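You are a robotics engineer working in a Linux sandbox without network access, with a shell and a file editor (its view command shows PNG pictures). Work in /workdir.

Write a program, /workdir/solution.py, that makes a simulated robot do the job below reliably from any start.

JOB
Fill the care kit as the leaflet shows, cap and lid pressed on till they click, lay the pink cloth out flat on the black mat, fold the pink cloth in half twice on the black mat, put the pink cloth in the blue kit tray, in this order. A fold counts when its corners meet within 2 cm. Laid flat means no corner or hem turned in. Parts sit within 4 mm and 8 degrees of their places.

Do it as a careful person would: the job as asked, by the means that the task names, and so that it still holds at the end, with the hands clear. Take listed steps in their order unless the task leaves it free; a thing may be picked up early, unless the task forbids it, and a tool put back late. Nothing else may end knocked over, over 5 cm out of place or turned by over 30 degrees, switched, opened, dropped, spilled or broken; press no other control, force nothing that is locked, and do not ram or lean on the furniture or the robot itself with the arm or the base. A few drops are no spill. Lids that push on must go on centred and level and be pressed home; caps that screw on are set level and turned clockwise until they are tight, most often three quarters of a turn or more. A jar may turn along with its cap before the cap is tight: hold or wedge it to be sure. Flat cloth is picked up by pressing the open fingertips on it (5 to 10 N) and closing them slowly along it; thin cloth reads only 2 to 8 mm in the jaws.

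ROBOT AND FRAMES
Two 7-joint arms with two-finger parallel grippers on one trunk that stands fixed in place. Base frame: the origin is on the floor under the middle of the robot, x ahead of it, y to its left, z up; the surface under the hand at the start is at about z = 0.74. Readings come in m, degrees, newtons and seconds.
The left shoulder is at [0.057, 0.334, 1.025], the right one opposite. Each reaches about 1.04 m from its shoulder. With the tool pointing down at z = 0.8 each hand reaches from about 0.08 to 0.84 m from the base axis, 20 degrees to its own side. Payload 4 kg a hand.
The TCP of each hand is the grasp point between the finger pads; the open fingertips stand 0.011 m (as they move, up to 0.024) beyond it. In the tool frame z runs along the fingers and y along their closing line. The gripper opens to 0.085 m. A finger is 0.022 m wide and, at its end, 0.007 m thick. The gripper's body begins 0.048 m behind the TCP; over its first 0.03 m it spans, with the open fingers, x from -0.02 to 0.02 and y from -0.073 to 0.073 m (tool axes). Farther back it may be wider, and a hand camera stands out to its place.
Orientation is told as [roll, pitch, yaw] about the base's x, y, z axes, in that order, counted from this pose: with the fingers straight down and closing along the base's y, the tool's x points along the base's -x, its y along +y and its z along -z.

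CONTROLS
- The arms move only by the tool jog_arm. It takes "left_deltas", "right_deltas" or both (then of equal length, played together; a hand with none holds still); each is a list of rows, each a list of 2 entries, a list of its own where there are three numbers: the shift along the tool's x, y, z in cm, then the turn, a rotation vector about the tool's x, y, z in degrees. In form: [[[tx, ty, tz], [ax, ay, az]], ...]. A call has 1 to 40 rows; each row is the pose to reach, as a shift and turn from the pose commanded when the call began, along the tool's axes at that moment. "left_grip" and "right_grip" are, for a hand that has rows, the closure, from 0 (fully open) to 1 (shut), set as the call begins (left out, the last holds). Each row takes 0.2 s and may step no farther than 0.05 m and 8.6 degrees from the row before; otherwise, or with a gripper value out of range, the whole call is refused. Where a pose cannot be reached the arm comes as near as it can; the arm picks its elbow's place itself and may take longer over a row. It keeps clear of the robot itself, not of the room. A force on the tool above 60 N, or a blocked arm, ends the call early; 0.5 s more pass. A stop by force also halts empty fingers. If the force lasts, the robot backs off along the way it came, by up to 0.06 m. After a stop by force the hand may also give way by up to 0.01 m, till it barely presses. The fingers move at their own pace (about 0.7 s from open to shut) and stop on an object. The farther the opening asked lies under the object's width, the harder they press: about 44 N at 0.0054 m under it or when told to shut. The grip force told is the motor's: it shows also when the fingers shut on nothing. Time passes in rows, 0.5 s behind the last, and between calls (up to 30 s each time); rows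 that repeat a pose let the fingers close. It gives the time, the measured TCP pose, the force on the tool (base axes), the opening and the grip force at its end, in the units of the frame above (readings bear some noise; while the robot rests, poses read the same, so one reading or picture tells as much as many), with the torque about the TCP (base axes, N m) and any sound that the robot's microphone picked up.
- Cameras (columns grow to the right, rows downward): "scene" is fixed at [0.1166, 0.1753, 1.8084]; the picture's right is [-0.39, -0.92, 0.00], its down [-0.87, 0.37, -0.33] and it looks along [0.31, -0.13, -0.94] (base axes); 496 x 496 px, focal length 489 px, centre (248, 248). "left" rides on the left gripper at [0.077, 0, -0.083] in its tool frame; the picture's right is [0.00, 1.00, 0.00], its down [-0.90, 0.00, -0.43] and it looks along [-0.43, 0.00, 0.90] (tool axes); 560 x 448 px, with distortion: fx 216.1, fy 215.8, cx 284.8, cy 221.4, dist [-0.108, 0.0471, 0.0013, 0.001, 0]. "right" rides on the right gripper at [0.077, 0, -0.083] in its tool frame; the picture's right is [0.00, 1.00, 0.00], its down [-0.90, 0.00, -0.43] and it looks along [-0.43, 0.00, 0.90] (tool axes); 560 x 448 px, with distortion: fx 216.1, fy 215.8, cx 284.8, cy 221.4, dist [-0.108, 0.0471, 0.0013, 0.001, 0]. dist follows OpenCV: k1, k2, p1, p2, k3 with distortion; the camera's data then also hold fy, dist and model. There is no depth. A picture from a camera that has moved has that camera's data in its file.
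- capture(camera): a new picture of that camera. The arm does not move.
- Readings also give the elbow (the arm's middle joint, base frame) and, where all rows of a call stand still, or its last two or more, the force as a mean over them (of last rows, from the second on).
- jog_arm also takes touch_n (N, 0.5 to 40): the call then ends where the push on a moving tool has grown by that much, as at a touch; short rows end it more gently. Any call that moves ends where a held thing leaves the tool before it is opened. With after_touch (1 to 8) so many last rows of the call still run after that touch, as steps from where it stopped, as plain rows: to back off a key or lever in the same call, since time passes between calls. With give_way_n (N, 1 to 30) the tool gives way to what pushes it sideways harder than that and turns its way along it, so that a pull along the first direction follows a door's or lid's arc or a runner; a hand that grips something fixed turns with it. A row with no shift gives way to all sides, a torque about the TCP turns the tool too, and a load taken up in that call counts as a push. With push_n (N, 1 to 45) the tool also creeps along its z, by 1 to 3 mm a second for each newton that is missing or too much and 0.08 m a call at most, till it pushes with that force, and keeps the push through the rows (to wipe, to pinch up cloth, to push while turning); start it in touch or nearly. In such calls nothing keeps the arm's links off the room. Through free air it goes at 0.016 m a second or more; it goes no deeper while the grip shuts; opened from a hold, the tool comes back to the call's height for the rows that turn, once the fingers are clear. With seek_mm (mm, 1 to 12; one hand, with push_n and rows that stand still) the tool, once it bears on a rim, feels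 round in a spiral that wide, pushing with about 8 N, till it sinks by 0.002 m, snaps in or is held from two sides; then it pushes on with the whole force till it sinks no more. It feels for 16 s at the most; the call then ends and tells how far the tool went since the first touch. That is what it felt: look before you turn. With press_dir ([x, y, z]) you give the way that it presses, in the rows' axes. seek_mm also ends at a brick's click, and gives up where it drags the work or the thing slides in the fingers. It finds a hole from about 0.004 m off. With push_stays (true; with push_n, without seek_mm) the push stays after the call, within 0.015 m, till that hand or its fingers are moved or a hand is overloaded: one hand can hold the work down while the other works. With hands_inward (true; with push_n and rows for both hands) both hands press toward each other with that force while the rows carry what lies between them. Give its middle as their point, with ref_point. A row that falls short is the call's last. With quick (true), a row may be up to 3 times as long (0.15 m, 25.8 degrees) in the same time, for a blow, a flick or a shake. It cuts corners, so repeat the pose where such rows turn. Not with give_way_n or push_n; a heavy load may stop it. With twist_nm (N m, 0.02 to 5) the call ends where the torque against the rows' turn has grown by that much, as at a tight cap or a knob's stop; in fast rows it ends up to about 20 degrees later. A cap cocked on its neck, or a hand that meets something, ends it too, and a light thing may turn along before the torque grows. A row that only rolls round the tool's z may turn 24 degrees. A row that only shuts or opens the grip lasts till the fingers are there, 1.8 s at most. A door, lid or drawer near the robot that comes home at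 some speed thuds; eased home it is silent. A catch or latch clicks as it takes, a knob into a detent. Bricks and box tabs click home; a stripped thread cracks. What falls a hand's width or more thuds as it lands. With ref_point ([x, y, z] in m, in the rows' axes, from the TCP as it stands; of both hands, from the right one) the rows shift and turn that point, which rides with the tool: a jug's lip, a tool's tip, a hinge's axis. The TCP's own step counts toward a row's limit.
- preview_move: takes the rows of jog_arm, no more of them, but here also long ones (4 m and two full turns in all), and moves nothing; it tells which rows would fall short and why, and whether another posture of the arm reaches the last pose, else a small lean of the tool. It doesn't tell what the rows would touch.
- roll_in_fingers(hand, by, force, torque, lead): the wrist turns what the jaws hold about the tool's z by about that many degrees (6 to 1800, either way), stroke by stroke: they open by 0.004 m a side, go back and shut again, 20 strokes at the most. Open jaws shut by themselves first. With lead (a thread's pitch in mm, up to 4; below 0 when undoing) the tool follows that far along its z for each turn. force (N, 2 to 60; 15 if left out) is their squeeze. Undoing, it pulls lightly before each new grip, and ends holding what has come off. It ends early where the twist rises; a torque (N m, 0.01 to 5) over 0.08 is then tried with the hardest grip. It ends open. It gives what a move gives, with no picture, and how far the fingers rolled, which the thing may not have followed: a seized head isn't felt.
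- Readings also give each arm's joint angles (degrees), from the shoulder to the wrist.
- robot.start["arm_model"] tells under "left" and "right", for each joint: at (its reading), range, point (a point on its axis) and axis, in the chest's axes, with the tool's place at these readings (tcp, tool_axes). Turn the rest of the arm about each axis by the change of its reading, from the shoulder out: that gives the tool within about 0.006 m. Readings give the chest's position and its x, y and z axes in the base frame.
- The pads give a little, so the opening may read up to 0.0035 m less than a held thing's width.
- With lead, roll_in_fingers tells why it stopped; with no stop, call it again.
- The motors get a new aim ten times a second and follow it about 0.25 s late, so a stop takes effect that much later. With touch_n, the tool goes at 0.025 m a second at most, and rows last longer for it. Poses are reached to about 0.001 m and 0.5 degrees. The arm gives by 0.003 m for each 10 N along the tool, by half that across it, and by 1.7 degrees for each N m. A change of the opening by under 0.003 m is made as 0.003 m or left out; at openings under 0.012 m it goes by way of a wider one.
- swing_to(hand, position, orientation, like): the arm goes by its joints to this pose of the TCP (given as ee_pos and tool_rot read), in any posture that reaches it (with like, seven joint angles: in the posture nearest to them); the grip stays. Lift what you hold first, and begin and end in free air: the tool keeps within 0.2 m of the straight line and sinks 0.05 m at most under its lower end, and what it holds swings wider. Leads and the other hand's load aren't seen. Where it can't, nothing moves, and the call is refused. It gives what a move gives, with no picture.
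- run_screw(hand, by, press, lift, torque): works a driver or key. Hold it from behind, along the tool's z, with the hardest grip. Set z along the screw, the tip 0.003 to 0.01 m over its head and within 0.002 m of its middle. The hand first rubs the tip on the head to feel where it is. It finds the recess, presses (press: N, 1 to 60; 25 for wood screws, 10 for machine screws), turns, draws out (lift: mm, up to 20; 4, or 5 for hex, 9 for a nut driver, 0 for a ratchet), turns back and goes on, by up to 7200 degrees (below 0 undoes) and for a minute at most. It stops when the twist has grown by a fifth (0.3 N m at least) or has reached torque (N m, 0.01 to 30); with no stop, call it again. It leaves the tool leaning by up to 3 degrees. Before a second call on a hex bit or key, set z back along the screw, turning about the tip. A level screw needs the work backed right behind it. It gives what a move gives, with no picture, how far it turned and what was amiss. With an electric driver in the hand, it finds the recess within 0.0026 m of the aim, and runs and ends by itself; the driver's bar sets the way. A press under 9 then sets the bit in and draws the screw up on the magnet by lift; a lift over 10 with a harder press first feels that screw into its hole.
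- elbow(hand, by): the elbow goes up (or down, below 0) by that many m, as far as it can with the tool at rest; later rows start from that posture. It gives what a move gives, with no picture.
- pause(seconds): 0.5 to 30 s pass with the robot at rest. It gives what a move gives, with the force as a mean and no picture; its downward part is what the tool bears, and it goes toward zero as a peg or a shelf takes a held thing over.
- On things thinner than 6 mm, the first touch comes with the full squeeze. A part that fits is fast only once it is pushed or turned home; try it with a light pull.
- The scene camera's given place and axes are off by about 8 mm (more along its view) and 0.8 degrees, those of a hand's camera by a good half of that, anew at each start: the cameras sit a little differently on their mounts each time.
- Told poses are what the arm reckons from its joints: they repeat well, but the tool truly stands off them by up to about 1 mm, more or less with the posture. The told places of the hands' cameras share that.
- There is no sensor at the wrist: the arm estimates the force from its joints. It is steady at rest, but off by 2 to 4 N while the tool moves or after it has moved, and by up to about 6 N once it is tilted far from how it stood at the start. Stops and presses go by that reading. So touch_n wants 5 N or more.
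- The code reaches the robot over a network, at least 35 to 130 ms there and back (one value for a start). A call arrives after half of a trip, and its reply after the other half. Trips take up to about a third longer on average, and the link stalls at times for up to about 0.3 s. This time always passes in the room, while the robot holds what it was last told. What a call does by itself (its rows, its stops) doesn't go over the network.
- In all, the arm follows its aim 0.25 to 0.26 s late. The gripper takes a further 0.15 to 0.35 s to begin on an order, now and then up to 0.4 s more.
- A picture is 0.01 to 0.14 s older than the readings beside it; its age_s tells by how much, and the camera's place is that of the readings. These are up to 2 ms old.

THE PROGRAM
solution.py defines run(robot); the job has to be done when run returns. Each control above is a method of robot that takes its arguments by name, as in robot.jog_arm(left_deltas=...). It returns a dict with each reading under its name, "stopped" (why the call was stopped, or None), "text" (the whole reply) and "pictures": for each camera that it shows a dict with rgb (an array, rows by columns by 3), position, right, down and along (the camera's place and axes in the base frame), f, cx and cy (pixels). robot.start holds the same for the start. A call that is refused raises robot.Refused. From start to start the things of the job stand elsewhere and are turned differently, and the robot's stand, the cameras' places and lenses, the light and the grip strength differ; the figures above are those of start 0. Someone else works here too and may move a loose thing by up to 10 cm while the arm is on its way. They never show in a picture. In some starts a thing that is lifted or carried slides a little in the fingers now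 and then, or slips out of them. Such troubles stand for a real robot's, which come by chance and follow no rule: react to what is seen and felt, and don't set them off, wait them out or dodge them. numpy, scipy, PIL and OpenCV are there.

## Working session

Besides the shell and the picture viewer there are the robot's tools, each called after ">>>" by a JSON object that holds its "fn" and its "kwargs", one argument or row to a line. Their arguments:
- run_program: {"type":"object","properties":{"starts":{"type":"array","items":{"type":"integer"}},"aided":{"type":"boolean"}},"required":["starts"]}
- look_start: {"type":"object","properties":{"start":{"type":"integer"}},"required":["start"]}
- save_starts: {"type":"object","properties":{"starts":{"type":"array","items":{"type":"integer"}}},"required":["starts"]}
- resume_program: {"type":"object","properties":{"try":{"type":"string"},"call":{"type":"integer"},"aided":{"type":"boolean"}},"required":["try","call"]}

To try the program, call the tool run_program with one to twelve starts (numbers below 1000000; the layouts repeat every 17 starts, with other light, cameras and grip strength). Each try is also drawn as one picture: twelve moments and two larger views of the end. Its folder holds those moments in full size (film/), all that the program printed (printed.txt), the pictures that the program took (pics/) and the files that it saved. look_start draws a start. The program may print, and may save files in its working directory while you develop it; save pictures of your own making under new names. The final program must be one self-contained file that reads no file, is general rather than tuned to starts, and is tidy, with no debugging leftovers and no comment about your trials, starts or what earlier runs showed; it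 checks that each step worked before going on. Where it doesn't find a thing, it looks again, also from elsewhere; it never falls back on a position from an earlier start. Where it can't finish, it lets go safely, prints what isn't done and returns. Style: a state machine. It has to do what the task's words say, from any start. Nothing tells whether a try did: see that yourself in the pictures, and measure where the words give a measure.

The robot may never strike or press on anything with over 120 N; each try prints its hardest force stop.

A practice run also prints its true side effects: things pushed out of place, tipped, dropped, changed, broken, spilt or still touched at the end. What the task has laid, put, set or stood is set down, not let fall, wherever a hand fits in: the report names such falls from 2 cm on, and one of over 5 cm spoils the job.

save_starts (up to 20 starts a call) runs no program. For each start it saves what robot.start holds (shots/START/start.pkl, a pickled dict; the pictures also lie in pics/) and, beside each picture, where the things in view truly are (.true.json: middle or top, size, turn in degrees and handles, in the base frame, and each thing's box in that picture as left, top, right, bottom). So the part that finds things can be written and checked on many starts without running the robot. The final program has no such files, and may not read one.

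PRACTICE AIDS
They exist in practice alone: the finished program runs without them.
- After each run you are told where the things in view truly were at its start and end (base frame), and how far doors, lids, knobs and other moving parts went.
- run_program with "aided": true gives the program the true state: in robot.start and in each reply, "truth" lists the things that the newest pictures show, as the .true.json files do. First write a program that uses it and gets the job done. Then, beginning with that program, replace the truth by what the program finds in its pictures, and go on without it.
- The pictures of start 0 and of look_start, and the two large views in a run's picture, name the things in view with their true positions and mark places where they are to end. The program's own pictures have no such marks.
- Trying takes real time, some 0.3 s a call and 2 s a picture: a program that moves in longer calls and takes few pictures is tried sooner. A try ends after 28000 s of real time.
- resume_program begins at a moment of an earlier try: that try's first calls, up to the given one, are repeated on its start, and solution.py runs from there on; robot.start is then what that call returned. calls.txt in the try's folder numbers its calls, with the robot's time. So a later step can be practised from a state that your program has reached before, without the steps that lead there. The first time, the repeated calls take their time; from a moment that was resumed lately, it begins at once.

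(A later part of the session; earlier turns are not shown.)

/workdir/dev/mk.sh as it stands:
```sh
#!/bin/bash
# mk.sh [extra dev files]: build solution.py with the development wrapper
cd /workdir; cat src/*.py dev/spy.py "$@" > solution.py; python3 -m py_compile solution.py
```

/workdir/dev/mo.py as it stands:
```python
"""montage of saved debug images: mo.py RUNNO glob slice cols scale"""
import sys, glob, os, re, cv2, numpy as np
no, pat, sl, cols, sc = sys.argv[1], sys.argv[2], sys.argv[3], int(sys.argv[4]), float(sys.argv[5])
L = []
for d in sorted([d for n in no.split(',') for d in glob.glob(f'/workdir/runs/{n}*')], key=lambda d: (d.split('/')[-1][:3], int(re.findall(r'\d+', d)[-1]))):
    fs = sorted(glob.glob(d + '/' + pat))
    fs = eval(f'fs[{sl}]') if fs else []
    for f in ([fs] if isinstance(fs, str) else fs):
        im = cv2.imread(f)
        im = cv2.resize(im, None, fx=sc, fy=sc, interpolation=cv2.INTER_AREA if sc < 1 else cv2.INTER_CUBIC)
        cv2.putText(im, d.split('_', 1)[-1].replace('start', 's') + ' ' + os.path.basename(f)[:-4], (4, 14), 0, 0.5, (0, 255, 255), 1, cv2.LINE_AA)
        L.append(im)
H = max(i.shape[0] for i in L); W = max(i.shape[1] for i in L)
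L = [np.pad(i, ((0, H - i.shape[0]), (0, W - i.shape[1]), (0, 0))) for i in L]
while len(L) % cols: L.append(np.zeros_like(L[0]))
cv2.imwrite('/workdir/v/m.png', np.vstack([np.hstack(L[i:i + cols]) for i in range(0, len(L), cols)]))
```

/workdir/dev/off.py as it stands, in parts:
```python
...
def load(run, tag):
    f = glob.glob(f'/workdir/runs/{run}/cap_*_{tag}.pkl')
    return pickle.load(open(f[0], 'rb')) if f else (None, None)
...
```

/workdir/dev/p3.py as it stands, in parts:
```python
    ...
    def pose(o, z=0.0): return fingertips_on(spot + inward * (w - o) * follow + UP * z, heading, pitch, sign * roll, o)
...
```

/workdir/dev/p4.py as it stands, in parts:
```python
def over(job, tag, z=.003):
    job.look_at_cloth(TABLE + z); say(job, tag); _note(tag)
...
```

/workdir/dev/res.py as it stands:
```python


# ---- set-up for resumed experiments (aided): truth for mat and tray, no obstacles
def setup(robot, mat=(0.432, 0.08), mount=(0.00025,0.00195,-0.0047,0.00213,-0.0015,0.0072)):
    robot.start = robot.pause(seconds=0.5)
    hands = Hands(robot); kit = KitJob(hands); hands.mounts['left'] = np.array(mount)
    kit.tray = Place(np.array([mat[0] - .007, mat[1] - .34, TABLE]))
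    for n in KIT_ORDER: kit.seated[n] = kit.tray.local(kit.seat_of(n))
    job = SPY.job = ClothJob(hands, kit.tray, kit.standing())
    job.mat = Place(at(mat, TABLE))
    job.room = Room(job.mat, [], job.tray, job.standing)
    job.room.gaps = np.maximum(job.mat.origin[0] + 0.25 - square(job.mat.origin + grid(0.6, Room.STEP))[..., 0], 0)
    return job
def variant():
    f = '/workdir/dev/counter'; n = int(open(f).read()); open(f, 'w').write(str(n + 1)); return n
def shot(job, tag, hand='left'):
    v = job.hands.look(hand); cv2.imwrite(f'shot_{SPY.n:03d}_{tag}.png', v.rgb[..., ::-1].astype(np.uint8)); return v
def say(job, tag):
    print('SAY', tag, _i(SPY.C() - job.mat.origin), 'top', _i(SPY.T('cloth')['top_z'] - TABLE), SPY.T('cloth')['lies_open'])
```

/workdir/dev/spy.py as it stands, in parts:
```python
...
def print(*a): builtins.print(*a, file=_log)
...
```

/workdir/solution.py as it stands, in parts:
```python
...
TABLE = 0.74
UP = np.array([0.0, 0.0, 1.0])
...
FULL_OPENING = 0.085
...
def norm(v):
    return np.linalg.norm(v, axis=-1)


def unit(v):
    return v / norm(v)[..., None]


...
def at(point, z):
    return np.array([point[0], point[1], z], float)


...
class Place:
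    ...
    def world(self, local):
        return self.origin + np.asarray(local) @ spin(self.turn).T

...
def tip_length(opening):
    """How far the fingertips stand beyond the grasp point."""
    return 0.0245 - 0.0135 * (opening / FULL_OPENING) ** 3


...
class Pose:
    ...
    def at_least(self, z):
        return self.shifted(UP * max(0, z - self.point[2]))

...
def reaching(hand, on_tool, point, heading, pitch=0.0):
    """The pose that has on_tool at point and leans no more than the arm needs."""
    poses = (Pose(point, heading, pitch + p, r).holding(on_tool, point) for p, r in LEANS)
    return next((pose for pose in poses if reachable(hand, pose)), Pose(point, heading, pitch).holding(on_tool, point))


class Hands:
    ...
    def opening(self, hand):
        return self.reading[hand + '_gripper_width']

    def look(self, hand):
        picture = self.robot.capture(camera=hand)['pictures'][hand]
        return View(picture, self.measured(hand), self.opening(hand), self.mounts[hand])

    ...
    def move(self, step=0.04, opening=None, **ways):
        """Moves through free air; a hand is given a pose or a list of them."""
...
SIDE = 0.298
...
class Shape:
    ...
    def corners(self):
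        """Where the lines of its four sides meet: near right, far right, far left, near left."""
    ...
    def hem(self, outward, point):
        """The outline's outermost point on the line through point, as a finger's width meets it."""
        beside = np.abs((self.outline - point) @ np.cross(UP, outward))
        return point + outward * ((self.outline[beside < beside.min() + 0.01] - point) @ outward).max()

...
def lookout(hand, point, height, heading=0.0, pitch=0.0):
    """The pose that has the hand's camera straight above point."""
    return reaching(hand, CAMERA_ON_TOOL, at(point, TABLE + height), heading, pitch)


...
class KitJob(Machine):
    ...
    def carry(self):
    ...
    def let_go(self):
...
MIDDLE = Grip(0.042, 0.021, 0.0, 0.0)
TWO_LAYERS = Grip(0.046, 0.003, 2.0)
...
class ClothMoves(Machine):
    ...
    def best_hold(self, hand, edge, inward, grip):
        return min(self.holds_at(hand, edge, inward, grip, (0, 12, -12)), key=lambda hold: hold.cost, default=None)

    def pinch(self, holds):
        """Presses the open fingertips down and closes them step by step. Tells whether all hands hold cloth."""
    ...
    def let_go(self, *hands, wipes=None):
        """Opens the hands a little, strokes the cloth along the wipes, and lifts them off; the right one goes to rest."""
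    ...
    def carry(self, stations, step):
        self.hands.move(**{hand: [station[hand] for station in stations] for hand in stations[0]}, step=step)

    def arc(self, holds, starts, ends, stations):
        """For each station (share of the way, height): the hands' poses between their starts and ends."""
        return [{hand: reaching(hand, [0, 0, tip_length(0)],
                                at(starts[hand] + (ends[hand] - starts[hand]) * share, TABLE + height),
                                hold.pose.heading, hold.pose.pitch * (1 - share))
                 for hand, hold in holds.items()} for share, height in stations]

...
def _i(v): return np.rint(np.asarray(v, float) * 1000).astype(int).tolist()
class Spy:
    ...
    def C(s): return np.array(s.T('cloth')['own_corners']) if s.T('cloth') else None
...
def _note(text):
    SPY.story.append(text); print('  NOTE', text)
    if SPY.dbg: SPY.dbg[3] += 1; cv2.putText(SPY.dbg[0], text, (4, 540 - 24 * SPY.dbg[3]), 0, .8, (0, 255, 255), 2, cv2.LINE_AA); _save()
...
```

View /workdir/v/m1.png

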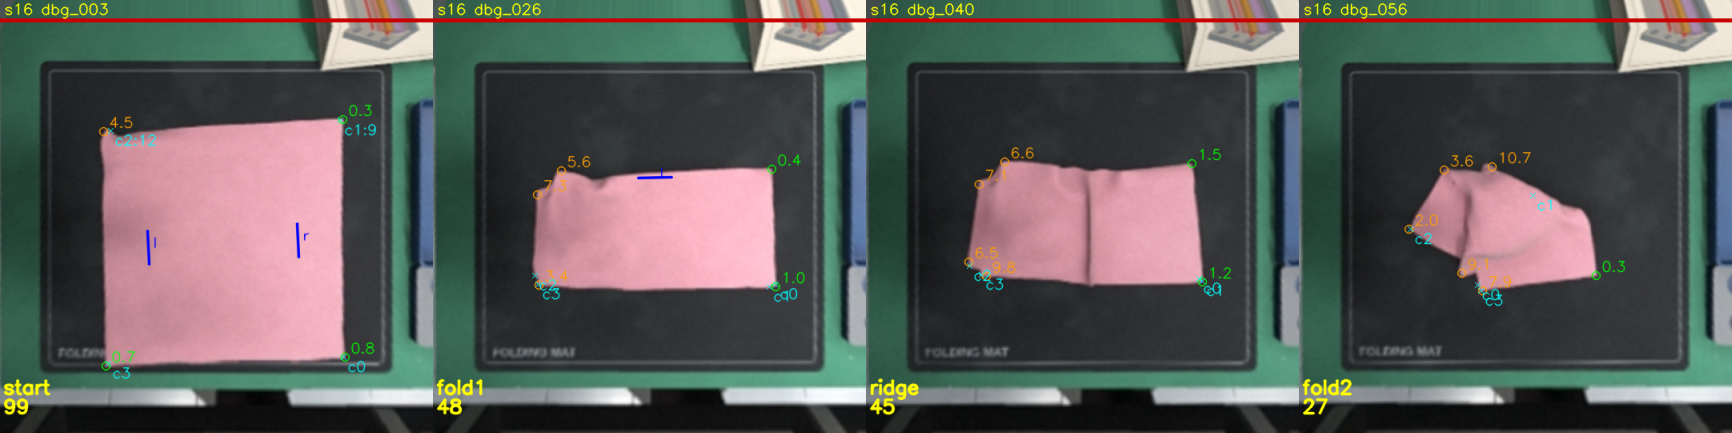

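View /workdir/v/m.png

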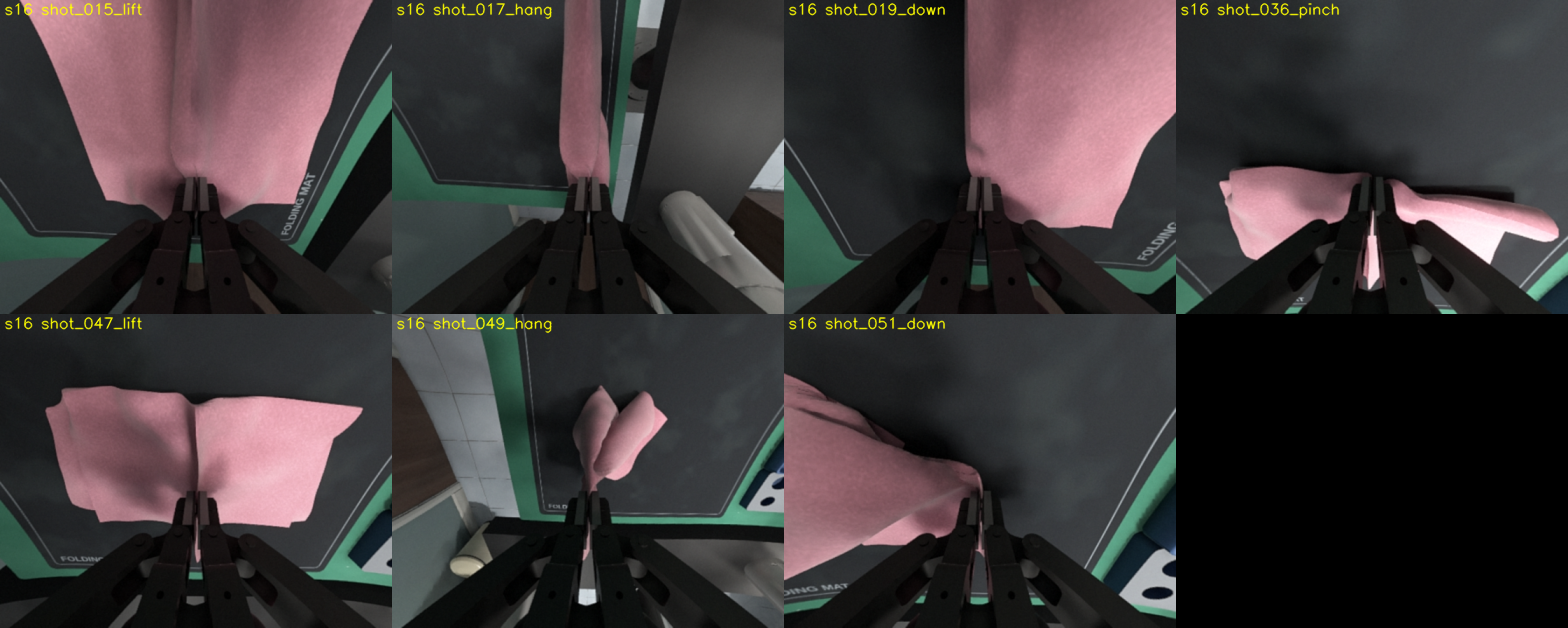

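```bash
cd /workdir && sed -n '74,104p' runs/052*/calls.txt | cut -c1-110; grep -E "^  #(1[0-9]|2[0-9]|3[0-6]) " runs/052*/log.txt | cut -c1-260; python3 - <<'E'
import pickle,glob
d=pickle.load(open(glob.glob('/workdir/runs/052*/cap_026.pkl')[0],'rb'))
print([t for t in d[4] if t['name']=='pink cloth'])
E
which gcc cc g++ clang tcc; grep -h STORY runs/051*/log.txt | cut -c1-300
```

```text
74 172.5 s jog_arm
75 172.6 s capture
76 173.8 s pause
77 175.7 s jog_arm
78 175.8 s capture
79 180.7 s jog_arm
80 184.5 s jog_arm
81 186.6 s jog_arm
82 187.9 s jog_arm
83 189.8 s jog_arm
84 191.0 s jog_arm
85 192.2 s jog_arm
86 194.2 s jog_arm
87 195.4 s jog_arm
88 196.9 s jog_arm
89 198.5 s jog_arm
90 198.6 s capture
91 202.2 s jog_arm
92 202.3 s capture
93 206.8 s jog_arm
94 206.9 s capture
95 208.7 s jog_arm
96 210.3 s jog_arm
97 211.9 s jog_arm
98 215.6 s jog_arm
99 216.4 s jog_arm
100 220.2 s jog_arm
101 220.3 s capture
102 223.9 s jog_arm
103 226.0 s jog_arm
104 227.5 s jog_arm
  #10 t=192.2 {'left_grip': 0.79, 'right_grip': 0.79} l [392.8, 166.6, 765.3] [0.0, 0.2, 92.8] F=[-1.3, 5.1, 11.0] w=17.5/4.5 r [402.3, -23.1, 765.5] [-0.2, 1.4, -87.5] F=[-2.1, -5.6, 11.8] w=16.4/1.5 
  #11 t=194.2 {'left_grip': 0.86, 'right_grip': 0.86} l [393.3, 166.3, 765.3] [0.0, 0.3, 92.7] F=[-0.7, 5.9, 10.1] w=11.5/0.0 r [402.5, -23.0, 765.3] [-0.1, 1.5, -87.6] F=[-1.0, -5.0, 11.7] w=10.9/0.2 
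  #12 t=195.4 {'left_grip': 1.0, 'right_grip': 1.0} l [393.0, 166.2, 765.3] [-0.1, 0.3, 92.7] F=[1.3, 4.0, 3.8] w=2.8/3.4 r [402.1, -23.2, 765.2] [0.0, 1.5, -87.6] F=[-0.7, -4.1, 8.0] w=2.1/31.9 
  #13 t=196.9 {'left_grip': 1.0, 'right_grip': 1.0} l [392.5, 166.5, 766.1] [0.0, 0.5, 92.7] F=[-0.5, 4.9, -1.3] w=1.8/31.8 r [401.9, -23.5, 767.2] [-0.1, 0.9, -87.6] F=[1.4, -4.6, 1.2] w=2.1/32.1 
  #14 t=198.5 {} l [391.9, 166.9, 803.0] [0.1, 0.5, 92.7] F=[0.0, 4.7, -1.9] w=1.8/32.0 r [402.1, -23.2, 804.1] [0.0, 0.9, -87.5] F=[0.6, -4.6, 1.3] w=2.1/31.7 
  #15 capture left
  #16 t=202.2 {} l [276.2, 159.8, 928.7] [-0.2, 0.6, 92.6] F=[-0.7, 9.3, -1.6] w=1.8/31.7 r [285.1, -29.2, 928.7] [-0.1, 1.5, -87.7] F=[1.5, -9.4, 2.3] w=2.1/31.6 
  #17 capture left
  #18 t=206.8 {} l [463.1, 169.5, 770.1] [0.0, 0.0, 92.6] F=[-1.8, 5.6, -1.3] w=1.8/32.1 r [472.8, -22.9, 772.0] [-0.1, 0.2, -87.4] F=[1.9, -5.4, 2.3] w=1.8/31.9 
  #19 capture left
  #20 t=208.7 {'left_grip': 0.65, 'right_grip': 0.65} l [462.8, 170.0, 769.6] [0.0, -0.5, 92.6] F=[-2.3, 6.2, -1.4] w=29.7/0.0 r [472.7, -24.1, 771.5] [-0.1, -0.3, -87.5] F=[2.0, -5.9, 1.8] w=29.7/0.0 
  #21 t=210.3 {} l [488.0, 171.3, 769.7] [0.1, -0.3, 92.5] F=[-2.4, 6.1, -2.0] w=29.7/0.2 r [498.0, -22.7, 771.8] [-0.1, -0.3, -87.4] F=[2.1, -5.4, 2.5] w=29.7/0.1 
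  #22 t=211.9 {} l [488.5, 171.4, 819.8] [0.0, 0.0, 92.5] F=[-1.9, 7.9, -2.8] w=29.7/0.1 r [498.3, -21.4, 822.0] [0.0, -0.1, -87.5] F=[2.8, -8.2, 2.9] w=30.1/0.1 
  #23 t=215.6 {} r [398.5, -389.1, 1062.0] [1.9, 19.6, -158.8] F=[0.6, 0.6, -0.3] w=29.7/0.0 
  #24 t=216.4 {} r [400.3, -399.5, 1049.3] [0.0, 20.1, -160.2] F=[1.8, 0.8, -0.3] w=29.7/0.1 
  #25 t=220.2 {'left_grip': 0.0} l [367.6, 74.5, 1068.6] [-0.3, 8.2, 179.7] F=[-0.3, 1.3, 0.3] w=85.1/0.1 
  #26 capture left
  #27 t=223.9 {'left_grip': 0.51} l [479.6, 74.2, 778.5] [-0.2, -0.1, -178.4] F=[0.2, 0.4, 1.8] w=42.3/0.0 
  #28 t=226.0 {'left_grip': 0.51} l [481.2, 71.9, 761.8] [-0.1, 0.0, -178.5] F=[-0.3, -0.6, 8.7] w=52.5/0.4 
  #29 t=227.5 {'left_grip': 0.58} l [481.2, 71.9, 764.4] [0.0, 0.3, -178.5] F=[-0.9, 0.7, 13.4] w=34.3/3.5 
  #30 t=229.3 {'left_grip': 0.65} l [481.7, 72.1, 764.8] [-0.2, 0.2, -178.6] F=[-1.5, 0.4, 12.4] w=29.0/0.4 
  #31 t=230.5 {'left_grip': 0.72} l [481.8, 71.8, 765.2] [0.0, 0.4, -178.5] F=[-2.1, 0.8, 14.1] w=22.4/3.7 
  #32 t=231.7 {'left_grip': 0.79} l [481.6, 73.0, 765.4] [0.1, 0.2, -178.4] F=[-0.9, 1.8, 12.8] w=17.1/3.3 
  #33 t=233.5 {'left_grip': 0.86} l [481.7, 72.2, 765.5] [0.0, 0.1, -178.2] F=[-1.0, 0.7, 12.7] w=12.3/4.8 
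  #34 t=234.7 {'left_grip': 1.0} l [481.2, 72.1, 765.3] [0.0, 0.3, -178.6] F=[-0.2, -0.2, 9.0] w=2.1/11.8 
  #35 t=235.8 {'left_grip': 1.0} l [479.8, 73.2, 765.8] [-0.1, 0.1, -178.6] F=[-0.1, -0.2, 1.9] w=2.1/11.2 
  #36 capture left
[{'name': 'pink cloth', 'centre': [0.414, 0.073, 0.743], 'corners': [[0.347, 0.219, 0.744], [0.347, -0.078, 0.743], [0.492, -0.072, 0.741], [0.466, 0.218, 0.741]], 'top_z': 0.762, 'own_corners': [[0.347, -0.078, 0.743], [0.344, -0.07, 0.741], [0.358, 0.223, 0.741], [0.347, 0.219, 0.744]], 'lies_open': 0.49}]
STORY 29 S 68 P2.1/2.1 8/55 72 P2.1/2.1 4/55 74 P1.7/1.7 4/40 85 P2.1/2.1 4/25 97 P2.1/2.1 8/55 51 51 gap36 P3.6 8/25 26 26 all31 P2.7 25 all33
STORY 26 S P2.0/2.0 8/40 97 P2.0/1.5 4/25 97 P2.0/2.5 4/55 96 P1.5/2.0 4/40 93 P2.0/10.7 4/25 99 P2.0/1.5 8/40 49 49 gap15 P2.0 8/55 30 30 all206 P2.0 28 all192
STORY 33 S 76 P2.1/2.1 96 P2.1/2.1 8/40 95 P2.1/2.1 4/25 97 P2.1/2.1 8/25 93 P2.1/2.3 4/25 98 P2.1/1.6 8/25 43 43 gap34 P4.4 8/55 22 22 all44 P12.5 21 all48
STORY 31 S P2.1/2.1 8/55 94 P2.1/3.2 4/40 96 P2.1/2.1 8/25 94 P2.1/2.3 4/40 76 P2.1/2.1 8/25 84 P2.1/2.1 4/55 78
STORY 33 S 73 P2.3/2.1 8/40 82 P2.1/2.1 4/40 90 P2.1/1.6 8/40 90 P2.1/2.3 8/40 92 P2.1/2.1 4/40 96 P1.6/2.1 4/25 97
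STORY 31 S 43 S 72 P2.0/2.0 8/25 89 P2.0/1.5 4/40 96 P2.7/2.0 93 P2.0/2.0 96 P2.0/2.0 8/40 95
STORY 29 S S 68 P1.9/1.9 4/25 78 P1.9/1.6 4/25 71 S 70 P1.9/1.9 90 P1.9/2.9
STORY 32 S P1.9/2.3 8/25 93 P1.5/1.9 8/25 83 P1.9/1.9 69 P1.9/1.9 94 P1.9/1.9 4/40 97
STORY 31 S P2.1/2.1 4/25 94 P2.1/1.5 92 P2.5/2.1 97 P2.1/2.1 8/40 47 47 gap28 P2.5 8/40 24 24 all69 P2.5 24 all44
STORY 26 S 68 P2.0/2.0 8/55 91 P2.4/2.8 8/55 86 P2.0/2.0 8/55 84 P1.6/1.6 8/40 81 P1.6/1.6 4/25 76 P2.0/2.0 8/25 86which: no gcc in (/usr/local/sbin:/usr/local/bin:/usr/sbin:/usr/bin:/sbin:/bin)
which: no cc in (/usr/local/sbin:/usr/local/bin:/usr/sbin:/usr/bin:/sbin:/bin)
which: no g++ in (/usr/local/sbin:/usr/local/bin:/usr/sbin:/usr/bin:/sbin:/bin)
which: no clang in (/usr/local/sbin:/usr/local/bin:/usr/sbin:/usr/bin:/sbin:/bin)
which: no tcc in (/usr/local/sbin:/usr/local/bin:/usr/sbin:/usr/bin:/sbin:/bin)
```

```bash
cd /workdir && sed -n 1,75p src/50_job.py
```

```text
# ---------------------------------------------------------------------------- the state machines

REST = {'left': Pose(np.array([0.5, 0.35, 1.05]), 0, 20), 'right': Pose(np.array([0.4, -0.4, 1.05]), 20, 20)}
OVER_PARTS = TABLE + 0.11  # nothing of the kit stands this high


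def lookout(hand, point, height, heading=0.0, pitch=0.0):
    """The pose that has the hand's camera straight above point."""
    return reaching(hand, CAMERA_ON_TOOL, at(point, TABLE + height), heading, pitch)


class Machine:
    """Each state is a method that does one step and returns the next state, or None at the end."""

    def __init__(self, hands):
        self.hands = hands
        self.tries = {}

    def run(self):
        state = self.begin
        while state:
            try:
                state = state()
            except Interrupted as reason:
                print('Interrupted:', reason)
                self.count('recover', 12)
                state = self.recover

    def count(self, what, most):
        """Counts a try at something and gives up when there have been too many."""
        self.tries[what] = self.tries.get(what, 0) + 1
        if self.tries[what] > most:
            raise GiveUp(f'too many tries: {what}')
        return self.tries[what]

    def look_from(self, hand, pose, opening=None):
        now = self.hands.pose[hand]
        self.hands.move(**{hand: [now.at_least(min(pose.point[2], OVER_PARTS + 0.03)), pose]}, opening=opening)
        return self.hands.look(hand)


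KIT_ORDER = ('tin', 'blower', 'mist', 'lid', 'cap', 'brush', 'swab', 'dropper')  # the leaflet's steps
CLOSURES = {'lid': ('tin', 0.024), 'cap': ('mist', 0.066)}  # what it closes, and how high it sits on that
FINGER_ROOM = 0.016


class KitJob(Machine):
    """Fills the kit with the right hand."""

    def __init__(self, hands):
        super().__init__(hands)
        self.tray = None
        self.views = []  # the last survey of the loose parts
        self.loose = {}  # name: foot, of the parts on the table
        self.seated = {}  # name: foot in the tray's frame
        self.held = None  # (name, the hand's pose at the part's foot)
        self.goal = None  # the hand's pose when the held part is home

    # ---- finding the kit

    def begin(self):
        for hand in ('left', 'right'):
            self.hands.swing(hand, REST[hand])
        self.hands.set_opening(FULL_OPENING, 'left', 'right')
        return self.calibrate

    def empty_pockets(self):
        return [name for name in POCKETS if name not in self.seated]

    def find_tray(self):
        """Looks over the table from one spot after another till the tray shows."""
        for spot in ((0.52, -0.2), (0.42, -0.05), (0.62, -0.3), (0.45, -0.4)):
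            view = self.look_from('right', lookout('right', spot, 0.45, pitch=12))
```

```bash
cd /workdir && cat >> dev/p4.py <<'E'
def watch(job, tag, hand='right'):
    H = job.hands
    q = lookout(hand, job.mat.world([0.0, -0.30, 0]), 0.24, -85, -27)
    if norm(H.pose[hand].point - q.point) > .01: H.move(**{hand: [H.pose[hand].at_least(TABLE + .2), q.at_least(TABLE + .2), q]}, opening=FULL_OPENING)
    v = H.look(hand); cv2.imwrite(f'shot_{SPY.n:03d}_{tag}.png', v.rgb[::-1, ::-1, ::-1].astype(np.uint8)); say(job, tag)
def result(job, tag='end'):
    over(job, tag, .005); C = SPY.C(); d = [norm(C[i] - C[j]) for i in range(4) for j in range(i)]
    print('SAY RESULT', tag, 'gaps', _i(d), 'area', round(job.shape.area / SIDE ** 2 * 100)); _note(f'max{max(_i(d))}')
def tipat(hand, p, z, heading, pitch=0.0): return reaching(hand, [0, 0, tip_length(0)], at(p, TABLE + z), heading, pitch)
def strip(job):
    nr, fr, fl, nl = job.shape.corners(); along = unit(at(nl + fl - nr - fr, 0))
    return nr, fr, fl, nl, along, np.cross(along, UP)   # along: to the left; second: away from the robot
def conv2(job, wipe=0.015, short=0.031, grip=TWO_LAYERS, where=0.5):
    H = job.hands; nr, fr, fl, nl, along, far = strip(job)
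    hold = job.best_hold('left', job.shape.hem(-along, nr + (fr - nr) * where), along, grip); job.pinch({'left': hold}); print('SAY jaws', H.opening('left')); say(job, 'pinched')
    holds = {'left': hold}; starts = {'left': H.pose['left'].tip}; ends = {'left': nl + (fl - nl) * where - along * short}
    job.carry(job.arc(holds, starts, ends, ((0.12, 0.045), (0.4, 0.09))), 0.02); watch(job, 'up')
    job.carry(job.arc(holds, starts, ends, ((0.7, 0.08), (0.95, 0.04), (1, 0.009))), 0.02); watch(job, 'down')
    job.let_go('left', wipes={'left': along * wipe}); watch(job, 'off'); result(job)
def slay2(job, grip=TWO_LAYERS, where=0.5):
    H = job.hands; nr, fr, fl, nl, along, far = strip(job)
    hold = job.best_hold('left', job.shape.hem(along, nl + (fl - nl) * where), -along, grip); job.pinch({'left': hold}); print('SAY jaws', H.opening('left')); say(job, 'pinched')
    p = at(H.pose['left'].tip, TABLE); hd = hold.pose.heading
    def go(pts, step=.02): H.move(left=[tipat('left', p + along * y, z, hd) for y, z in pts], step=step)
    go([(0, .04), (-.03, .15), (-.06, .27)]); watch(job, 'hang')
    go([(-.02, .27), (-.06, .235), (-.15, .16), (-.20, .11)]); watch(job, 'half'); shot(job, 'half')
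    e = SPY.C()[:2].mean(0) if SPY.C()[:2, 2].mean() < SPY.C()[2:, 2].mean() else SPY.C()[2:].mean(0); y = (e - p) @ along - .041
    go([(y - .09, .09), (y - .03, .05), (y, .008)]); watch(job, 'down')
    job.let_go('left'); watch(job, 'off'); result(job)
def endlift(job, inside=0.008, grip=MIDDLE, pitch=0.0):
    H = job.hands; nr, fr, fl, nl, along, far = strip(job)
    spine = job.shape.hem(far, (fr + fl) / 2)
    hold = job.best_hold('left', spine - far * inside, along, grip); job.pinch({'left': hold}); print('SAY jaws', H.opening('left')); watch(job, 'pinched')
    p = at(H.pose['left'].tip, TABLE); hd = hold.pose.heading
    def go(pts, step=.02): H.move(left=[tipat('left', p + along * y + far * x, z, hd) for x, y, z in pts], step=step)
    go([(0, 0, .06)], .01); watch(job, 'lift60')
    go([(0, 0, .12)], .01); watch(job, 'lift120')
    go([(0, .04, .2)]); watch(job, 'hang')
    go([(0, .06, .17), (0, 0, .10), (0, -.07, .03), (0, -.10, .008)]); watch(job, 'down')
    job.let_go('left', wipes={'left': -along * .02}); watch(job, 'off'); result(job)
def pleat(job, slack=.045, drag=.03):
    H = job.hands; tips = {h: H.pose[h].tip for h in ('left', 'right')}; across = unit(at(tips['left'] - tips['right'], 0)); far = np.cross(across, UP)
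    H.move(**{h: tipat(h, tips[h] - s * across * slack / 2 + far * drag, .008, H.pose[h].heading, 15) for h, s in (('left', 1), ('right', -1))}, step=.006)
    print('SAY headings', H.pose['left'].angles, H.pose['right'].angles); shot(job, 'pushed'); say(job, 'pushed')
    job.let_go('left', 'right', wipes={h: far * .02 for h in tips}); watch(job, 'off'); over(job, 'pleat')
E
cat > dev/e24.py <<'E'
def _run(robot):
    job = setup(robot); v = variant(); print('SAY variant', v)
    if v == 3: return pleat(job)
    over(job, 'start'); [endlift, conv2, slay2][v](job)
E
echo 0 > dev/counter; dev/mk.sh dev/res.py dev/p4.py dev/e24.py; grep -n "^def _run" solution.py
```

```text
1658:def _run(robot):
```

>>> {"fn": "resume_program", "kwargs": {
  "try": "052_start16",
  "call": 101,
  "aided": true
}}

```text
start 16: the program ran to its end; ended at 261 s after 28 calls; force stops 0; side effects: none; picture: runs/053_start16/film.png
truly, at the start (base frame, m): blue mist bottle middle [0.272, -0.573, 0.784], turned 11.0 degrees; red dust blower middle [0.515, -0.448, 0.784], turned 177.0 degrees; silver polish tin middle [0.275, -0.458, 0.755], turned -63.0 degrees; brown dropper bottle middle [0.399, -0.407, 0.774], turned 155.0 degrees; green swab tube middle [0.582, -0.399, 0.773], turned -68.0 degrees; yellow port brush middle [0.44, -0.506, 0.77], turned -65.0 degrees; orange pump cap middle [0.391, -0.458, 0.754], turned -70.0 degrees; purple tin lid middle [0.362, -0.528, 0.745], turned 7.0 degrees; pink cloth middle [0.716, 0.1, 0.761], its own corners [[0.788, 0.025, 0.748], [0.738, 0.111, 0.743], [0.696, 0.21, 0.741], [0.672, 0.021, 0.742]], 29% lying open; black mat top [0.432, 0.08, 0.74], turned -90.0 degrees; kit case top [0.472, -0.26, 0.744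], turned -90.0 degrees; blue kit tray middle [0.425, -0.26, 0.752], turned -90.0 degrees; pocketed middle frame middle [0.447, -0.675, 0.756], turned -90.0 degrees; care kit leaflet middle [0.731, -0.249, 0.873], turned -84.0 degrees; wide parts rest middle [0.447, -0.725, 0.746], turned -90.0 degrees
truly, at the end (base frame, m): blue mist bottle middle [0.272, -0.573, 0.784], turned 11.0 degrees; red dust blower middle [0.515, -0.448, 0.784], turned 177.0 degrees; silver polish tin middle [0.275, -0.458, 0.755], turned -63.0 degrees; brown dropper bottle middle [0.399, -0.407, 0.774], turned 155.0 degrees; green swab tube middle [0.582, -0.399, 0.773], turned -68.0 degrees; yellow port brush middle [0.44, -0.506, 0.77], turned -65.0 degrees; orange pump cap middle [0.391, -0.458, 0.754], turned -70.0 degrees; purple tin lid middle [0.362, -0.528, 0.745], turned 7.0 degrees; pink cloth middle [0.475, 0.049, 0.755], its own corners [[0.473, 0.111, 0.741], [0.481, 0.1, 0.741], [0.531, 0.121, 0.741], [0.371, 0.077, 0.746]], 24% lying open; black mat top [0.432, 0.08, 0.74], turned -90.0 degrees; kit case top [0.472, -0.26, 0.744], turned -90.0 degrees; blue kit tray middle [0.425, -0.26, 0.752], turned -90.0 degrees; care kit leaflet middle [0.731, -0.249, 0.873], turned -84.0 degrees
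48 start P2.1 23 end max166
```

>>> {"fn": "resume_program", "kwargs": {
  "try": "052_start16",
  "call": 101,
  "aided": true
}}

```text
start 16: the program ran to its end; ended at 255 s after 23 calls; force stops 0; side effects: none; picture: runs/054_start16/film.png
truly, at the start (base frame, m): blue mist bottle middle [0.272, -0.573, 0.784], turned 11.0 degrees; red dust blower middle [0.515, -0.448, 0.784], turned 177.0 degrees; silver polish tin middle [0.275, -0.458, 0.755], turned -63.0 degrees; brown dropper bottle middle [0.399, -0.407, 0.774], turned 155.0 degrees; green swab tube middle [0.582, -0.399, 0.773], turned -68.0 degrees; yellow port brush middle [0.44, -0.506, 0.77], turned -65.0 degrees; orange pump cap middle [0.391, -0.458, 0.754], turned -70.0 degrees; purple tin lid middle [0.362, -0.528, 0.745], turned 7.0 degrees; pink cloth middle [0.716, 0.1, 0.761], its own corners [[0.788, 0.025, 0.748], [0.738, 0.111, 0.743], [0.696, 0.21, 0.741], [0.672, 0.021, 0.742]], 29% lying open; black mat top [0.432, 0.08, 0.74], turned -90.0 degrees; kit case top [0.472, -0.26, 0.744], turned -90.0 degrees; blue kit tray middle [0.425, -0.26, 0.752], turned -90.0 degrees; pocketed middle frame middle [0.447, -0.675, 0.756], turned -90.0 degrees; care kit leaflet middle [0.731, -0.249, 0.873], turned -84.0 degrees; wide parts rest middle [0.447, -0.725, 0.746], turned -90.0 degrees
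truly, at the end (base frame, m): blue mist bottle middle [0.272, -0.573, 0.784], turned 11.0 degrees; red dust blower middle [0.515, -0.448, 0.784], turned 177.0 degrees; silver polish tin middle [0.275, -0.458, 0.755], turned -63.0 degrees; brown dropper bottle middle [0.399, -0.407, 0.774], turned 155.0 degrees; green swab tube middle [0.582, -0.399, 0.773], turned -68.0 degrees; yellow port brush middle [0.44, -0.506, 0.77], turned -65.0 degrees; orange pump cap middle [0.391, -0.458, 0.754], turned -70.0 degrees; purple tin lid middle [0.362, -0.528, 0.745], turned 7.0 degrees; pink cloth middle [0.409, 0.134, 0.748], its own corners [[0.376, 0.248, 0.741], [0.322, 0.061, 0.744], [0.358, 0.223, 0.741], [0.339, 0.212, 0.743]], 32% lying open; black mat top [0.432, 0.08, 0.74], turned -90.0 degrees; kit case top [0.472, -0.26, 0.744], turned -90.0 degrees; blue kit tray middle [0.425, -0.26, 0.752], turned -90.0 degrees; care kit leaflet middle [0.731, -0.249, 0.873], turned -84.0 degrees
48 start P2.1 30 end max195
```

>>> {"fn": "resume_program", "kwargs": {
  "try": "052_start16",
  "call": 101,
  "aided": true
}}

```text
start 16: the program ran to its end; ended at 259 s after 25 calls; force stops 0; side effects: none; picture: runs/055_start16/film.png
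truly, at the start (base frame, m): blue mist bottle middle [0.272, -0.573, 0.784], turned 11.0 degrees; red dust blower middle [0.515, -0.448, 0.784], turned 177.0 degrees; silver polish tin middle [0.275, -0.458, 0.755], turned -63.0 degrees; brown dropper bottle middle [0.399, -0.407, 0.774], turned 155.0 degrees; green swab tube middle [0.582, -0.399, 0.773], turned -68.0 degrees; yellow port brush middle [0.44, -0.506, 0.77], turned -65.0 degrees; orange pump cap middle [0.391, -0.458, 0.754], turned -70.0 degrees; purple tin lid middle [0.362, -0.528, 0.745], turned 7.0 degrees; pink cloth middle [0.716, 0.1, 0.761], its own corners [[0.788, 0.025, 0.748], [0.738, 0.111, 0.743], [0.696, 0.21, 0.741], [0.672, 0.021, 0.742]], 29% lying open; black mat top [0.432, 0.08, 0.74], turned -90.0 degrees; kit case top [0.472, -0.26, 0.744], turned -90.0 degrees; blue kit tray middle [0.425, -0.26, 0.752], turned -90.0 degrees; pocketed middle frame middle [0.447, -0.675, 0.756], turned -90.0 degrees; care kit leaflet middle [0.731, -0.249, 0.873], turned -84.0 degrees; wide parts rest middle [0.447, -0.725, 0.746], turned -90.0 degrees
truly, at the end (base frame, m): blue mist bottle middle [0.272, -0.573, 0.784], turned 11.0 degrees; red dust blower middle [0.515, -0.448, 0.784], turned 177.0 degrees; silver polish tin middle [0.275, -0.458, 0.755], turned -63.0 degrees; brown dropper bottle middle [0.399, -0.407, 0.774], turned 155.0 degrees; green swab tube middle [0.582, -0.399, 0.773], turned -68.0 degrees; yellow port brush middle [0.44, -0.506, 0.77], turned -65.0 degrees; orange pump cap middle [0.391, -0.458, 0.754], turned -70.0 degrees; purple tin lid middle [0.362, -0.528, 0.745], turned 7.0 degrees; pink cloth middle [0.409, 0.094, 0.745], its own corners [[0.332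, 0.167, 0.741], [0.34, 0.166, 0.748], [0.364, 0.142, 0.742], [0.356, 0.155, 0.772]], 27% lying open; black mat top [0.432, 0.08, 0.74], turned -90.0 degrees; kit case top [0.472, -0.26, 0.744], turned -90.0 degrees; blue kit tray middle [0.425, -0.26, 0.752], turned -90.0 degrees; care kit leaflet middle [0.731, -0.249, 0.873], turned -84.0 degrees
48 start P2.8 25 end max41
```

>>> {"fn": "resume_program", "kwargs": {
  "try": "052_start16",
  "call": 94,
  "aided": true
}}

```text
start 16: the program crashed; ended at 214 s after 6 calls; force stops 0; side effects: kit cloth is still touched; picture: runs/056_start16/film.png
truly, at the start (base frame, m): blue mist bottle middle [0.272, -0.573, 0.784], turned 11.0 degrees; red dust blower middle [0.515, -0.448, 0.784], turned 177.0 degrees; silver polish tin middle [0.275, -0.458, 0.755], turned -63.0 degrees; brown dropper bottle middle [0.399, -0.407, 0.774], turned 155.0 degrees; green swab tube middle [0.582, -0.399, 0.773], turned -68.0 degrees; yellow port brush middle [0.44, -0.506, 0.77], turned -65.0 degrees; orange pump cap middle [0.391, -0.458, 0.754], turned -70.0 degrees; purple tin lid middle [0.362, -0.528, 0.745], turned 7.0 degrees; pink cloth middle [0.716, 0.1, 0.761], its own corners [[0.788, 0.025, 0.748], [0.738, 0.111, 0.743], [0.696, 0.21, 0.741], [0.672, 0.021, 0.742]], 29% lying open; black mat top [0.432, 0.08, 0.74], turned -90.0 degrees; kit case top [0.472, -0.26, 0.744], turned -90.0 degrees; blue kit tray middle [0.425, -0.26, 0.752], turned -90.0 degrees; pocketed middle frame middle [0.447, -0.675, 0.756], turned -90.0 degrees; care kit leaflet middle [0.731, -0.249, 0.873], turned -84.0 degrees; wide parts rest middle [0.447, -0.725, 0.746], turned -90.0 degrees
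truly, at the end (base frame, m): blue mist bottle middle [0.272, -0.573, 0.784], turned 11.0 degrees; red dust blower middle [0.515, -0.448, 0.784], turned 177.0 degrees; silver polish tin middle [0.275, -0.458, 0.755], turned -63.0 degrees; brown dropper bottle middle [0.399, -0.407, 0.774], turned 155.0 degrees; green swab tube middle [0.582, -0.399, 0.773], turned -68.0 degrees; yellow port brush middle [0.44, -0.506, 0.77], turned -65.0 degrees; orange pump cap middle [0.391, -0.458, 0.754], turned -70.0 degrees; purple tin lid middle [0.362, -0.528, 0.745], turned 7.0 degrees; pink cloth middle [0.441, 0.079, 0.744], its own corners [[0.383, -0.071, 0.743], [0.378, -0.064, 0.741], [0.39, 0.224, 0.741], [0.384, 0.224, 0.745]], 46% lying open; black mat top [0.432, 0.08, 0.74], turned -90.0 degrees; kit case top [0.472, -0.26, 0.744], turned -90.0 degrees; blue kit tray middle [0.425, -0.26, 0.752], turned -90.0 degrees; care kit leaflet middle [0.731, -0.249, 0.873], turned -84.0 degrees
Traceback (most recent call last):
  File "solution.py", line 1561, in run
    try: _run(SPY)
         ~~~~^^^^^
  File "solution.py", line 1660, in _run
    if v == 3: return pleat(job)
                      ~~~~~^^^^^
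  File "solution.py", line 1657, in pleat
    job.let_go('left', 'right', wipes={h: far * .02 for h in tips}); watch(job, 'off'); over(job, 'pleat')
    ~~~~~~~~~~^^^^^^^^^^^^^^^^^^^^^^^^^^^^^^^^^^^^^^^^^^^^^^^^^^^^^
  File "solution.py", line 1180, in let_go
    self.hands.move(**{hand: reaching(hand, [0, 0, tip_length(0)], now[hand].tip + wipes[hand], now[hand].heading)
    ~~~~~~~~~~~~~~~^^^^^^^^^^^^^^^^^^^^^^^^^^^^^^^^^^^^^^^^^^^^^^^^^^^^^^^^^^^^^^^^^^^^^^^^^^^^^^^^^^^^^^^^^^^^^^^
  File "solution.py", line 243, in move
    raise Interrupted(stopped)
<run_path>.Interrupted: the hand fell short
```

```bash
cd /workdir; grep -h SAY runs/05[3-6]*/log.txt | cut -c1-150; python3 dev/mo.py 053,054,055,056 'shot*_*_*' ':' 5 0.65
```

```text
SAY variant 0
SAY start [[-85, -158, 3], [-88, -150, 1], [-74, 143, 1], [-85, 139, 4]] top 22 0.49
SAY jaws 0.0021
SAY pinched [[-72, -147, 5], [-81, -150, 1], [-66, 141, 1], [-78, 123, 7]] top 36 0.45
SAY lift60 [[-63, -124, 5], [-70, -139, 1], [-51, 128, 1], [-65, 106, 7]] top 80 0.41
SAY lift120 [[-27, -67, 4], [-34, -89, 1], [-16, 85, 1], [-43, 47, 1]] top 141 0.22
SAY hang [[30, 58, 43], [51, 21, 1], [78, 22, 6], [-50, 29, 58]] top 220 0.16
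SAY down [[40, 29, 1], [49, 18, 1], [99, 41, 2], [-58, -5, 18]] top 38 0.23
SAY off [[41, 31, 1], [49, 20, 1], [99, 41, 1], [-61, -3, 6]] top 38 0.24
SAY end [[41, 31, 1], [49, 20, 1], [99, 41, 1], [-61, -3, 6]] top 38 0.24
SAY RESULT end gaps [14, 59, 54, 108, 112, 166] area 23
SAY variant 1
SAY start [[-85, -158, 3], [-88, -150, 1], [-74, 143, 1], [-85, 139, 4]] top 22 0.49
SAY jaws 0.0021
SAY pinched [[-75, -146, 14], [-86, -113, 3], [-75, 142, 1], [-92, 131, 10]] top 32 0.46
SAY up [[-58, -65, 111], [-75, -145, 1], [-75, 142, 1], [-92, 131, 10]] top 111 0.41
SAY down [[-26, 85, 34], [-104, -21, 1], [-75, 142, 1], [-93, 132, 10]] top 45 0.3
SAY off [[-56, 168, 1], [-110, -19, 4], [-74, 143, 1], [-93, 132, 3]] top 42 0.32
SAY end [[-56, 168, 1], [-110, -19, 4], [-74, 143, 1], [-93, 132, 3]] top 42 0.32
SAY RESULT end gaps [195, 31, 166, 52, 152, 22] area 30
SAY variant 2
SAY start [[-85, -158, 3], [-88, -150, 1], [-74, 143, 1], [-85, 139, 4]] top 22 0.49
SAY jaws 0.0028
SAY pinched [[-85, -157, 3], [-88, -150, 1], [-65, 113, 9], [-59, 122, 43]] top 43 0.45
SAY hang [[-98, 32, 16], [-100, 60, 20], [-59, 58, 274], [-59, 64, 305]] top 305 0.07
SAY half [[-99, 87, 1], [-92, 87, 8], [-55, -81, 115], [-54, -76, 146]] top 146 0.32
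SAY down [[-100, 87, 1], [-93, 86, 8], [-61, 62, 13], [-60, 69, 42]] top 42 0.27
SAY off [[-100, 87, 1], [-92, 86, 8], [-68, 62, 2], [-76, 75, 32]] top 32 0.27
SAY end [[-100, 87, 1], [-92, 86, 8], [-68, 62, 2], [-76, 75, 32]] top 32 0.27
SAY RESULT end gaps [11, 41, 34, 41, 31, 34] area 25
SAY variant 3
SAY headings [-87.7  14.4  -0.2] [93.  12.8 -0.1]
SAY pushed [[-48, -152, 3], [-54, -144, 1], [-41, 144, 1], [-55, 136, 13]] top 36 0.43
```

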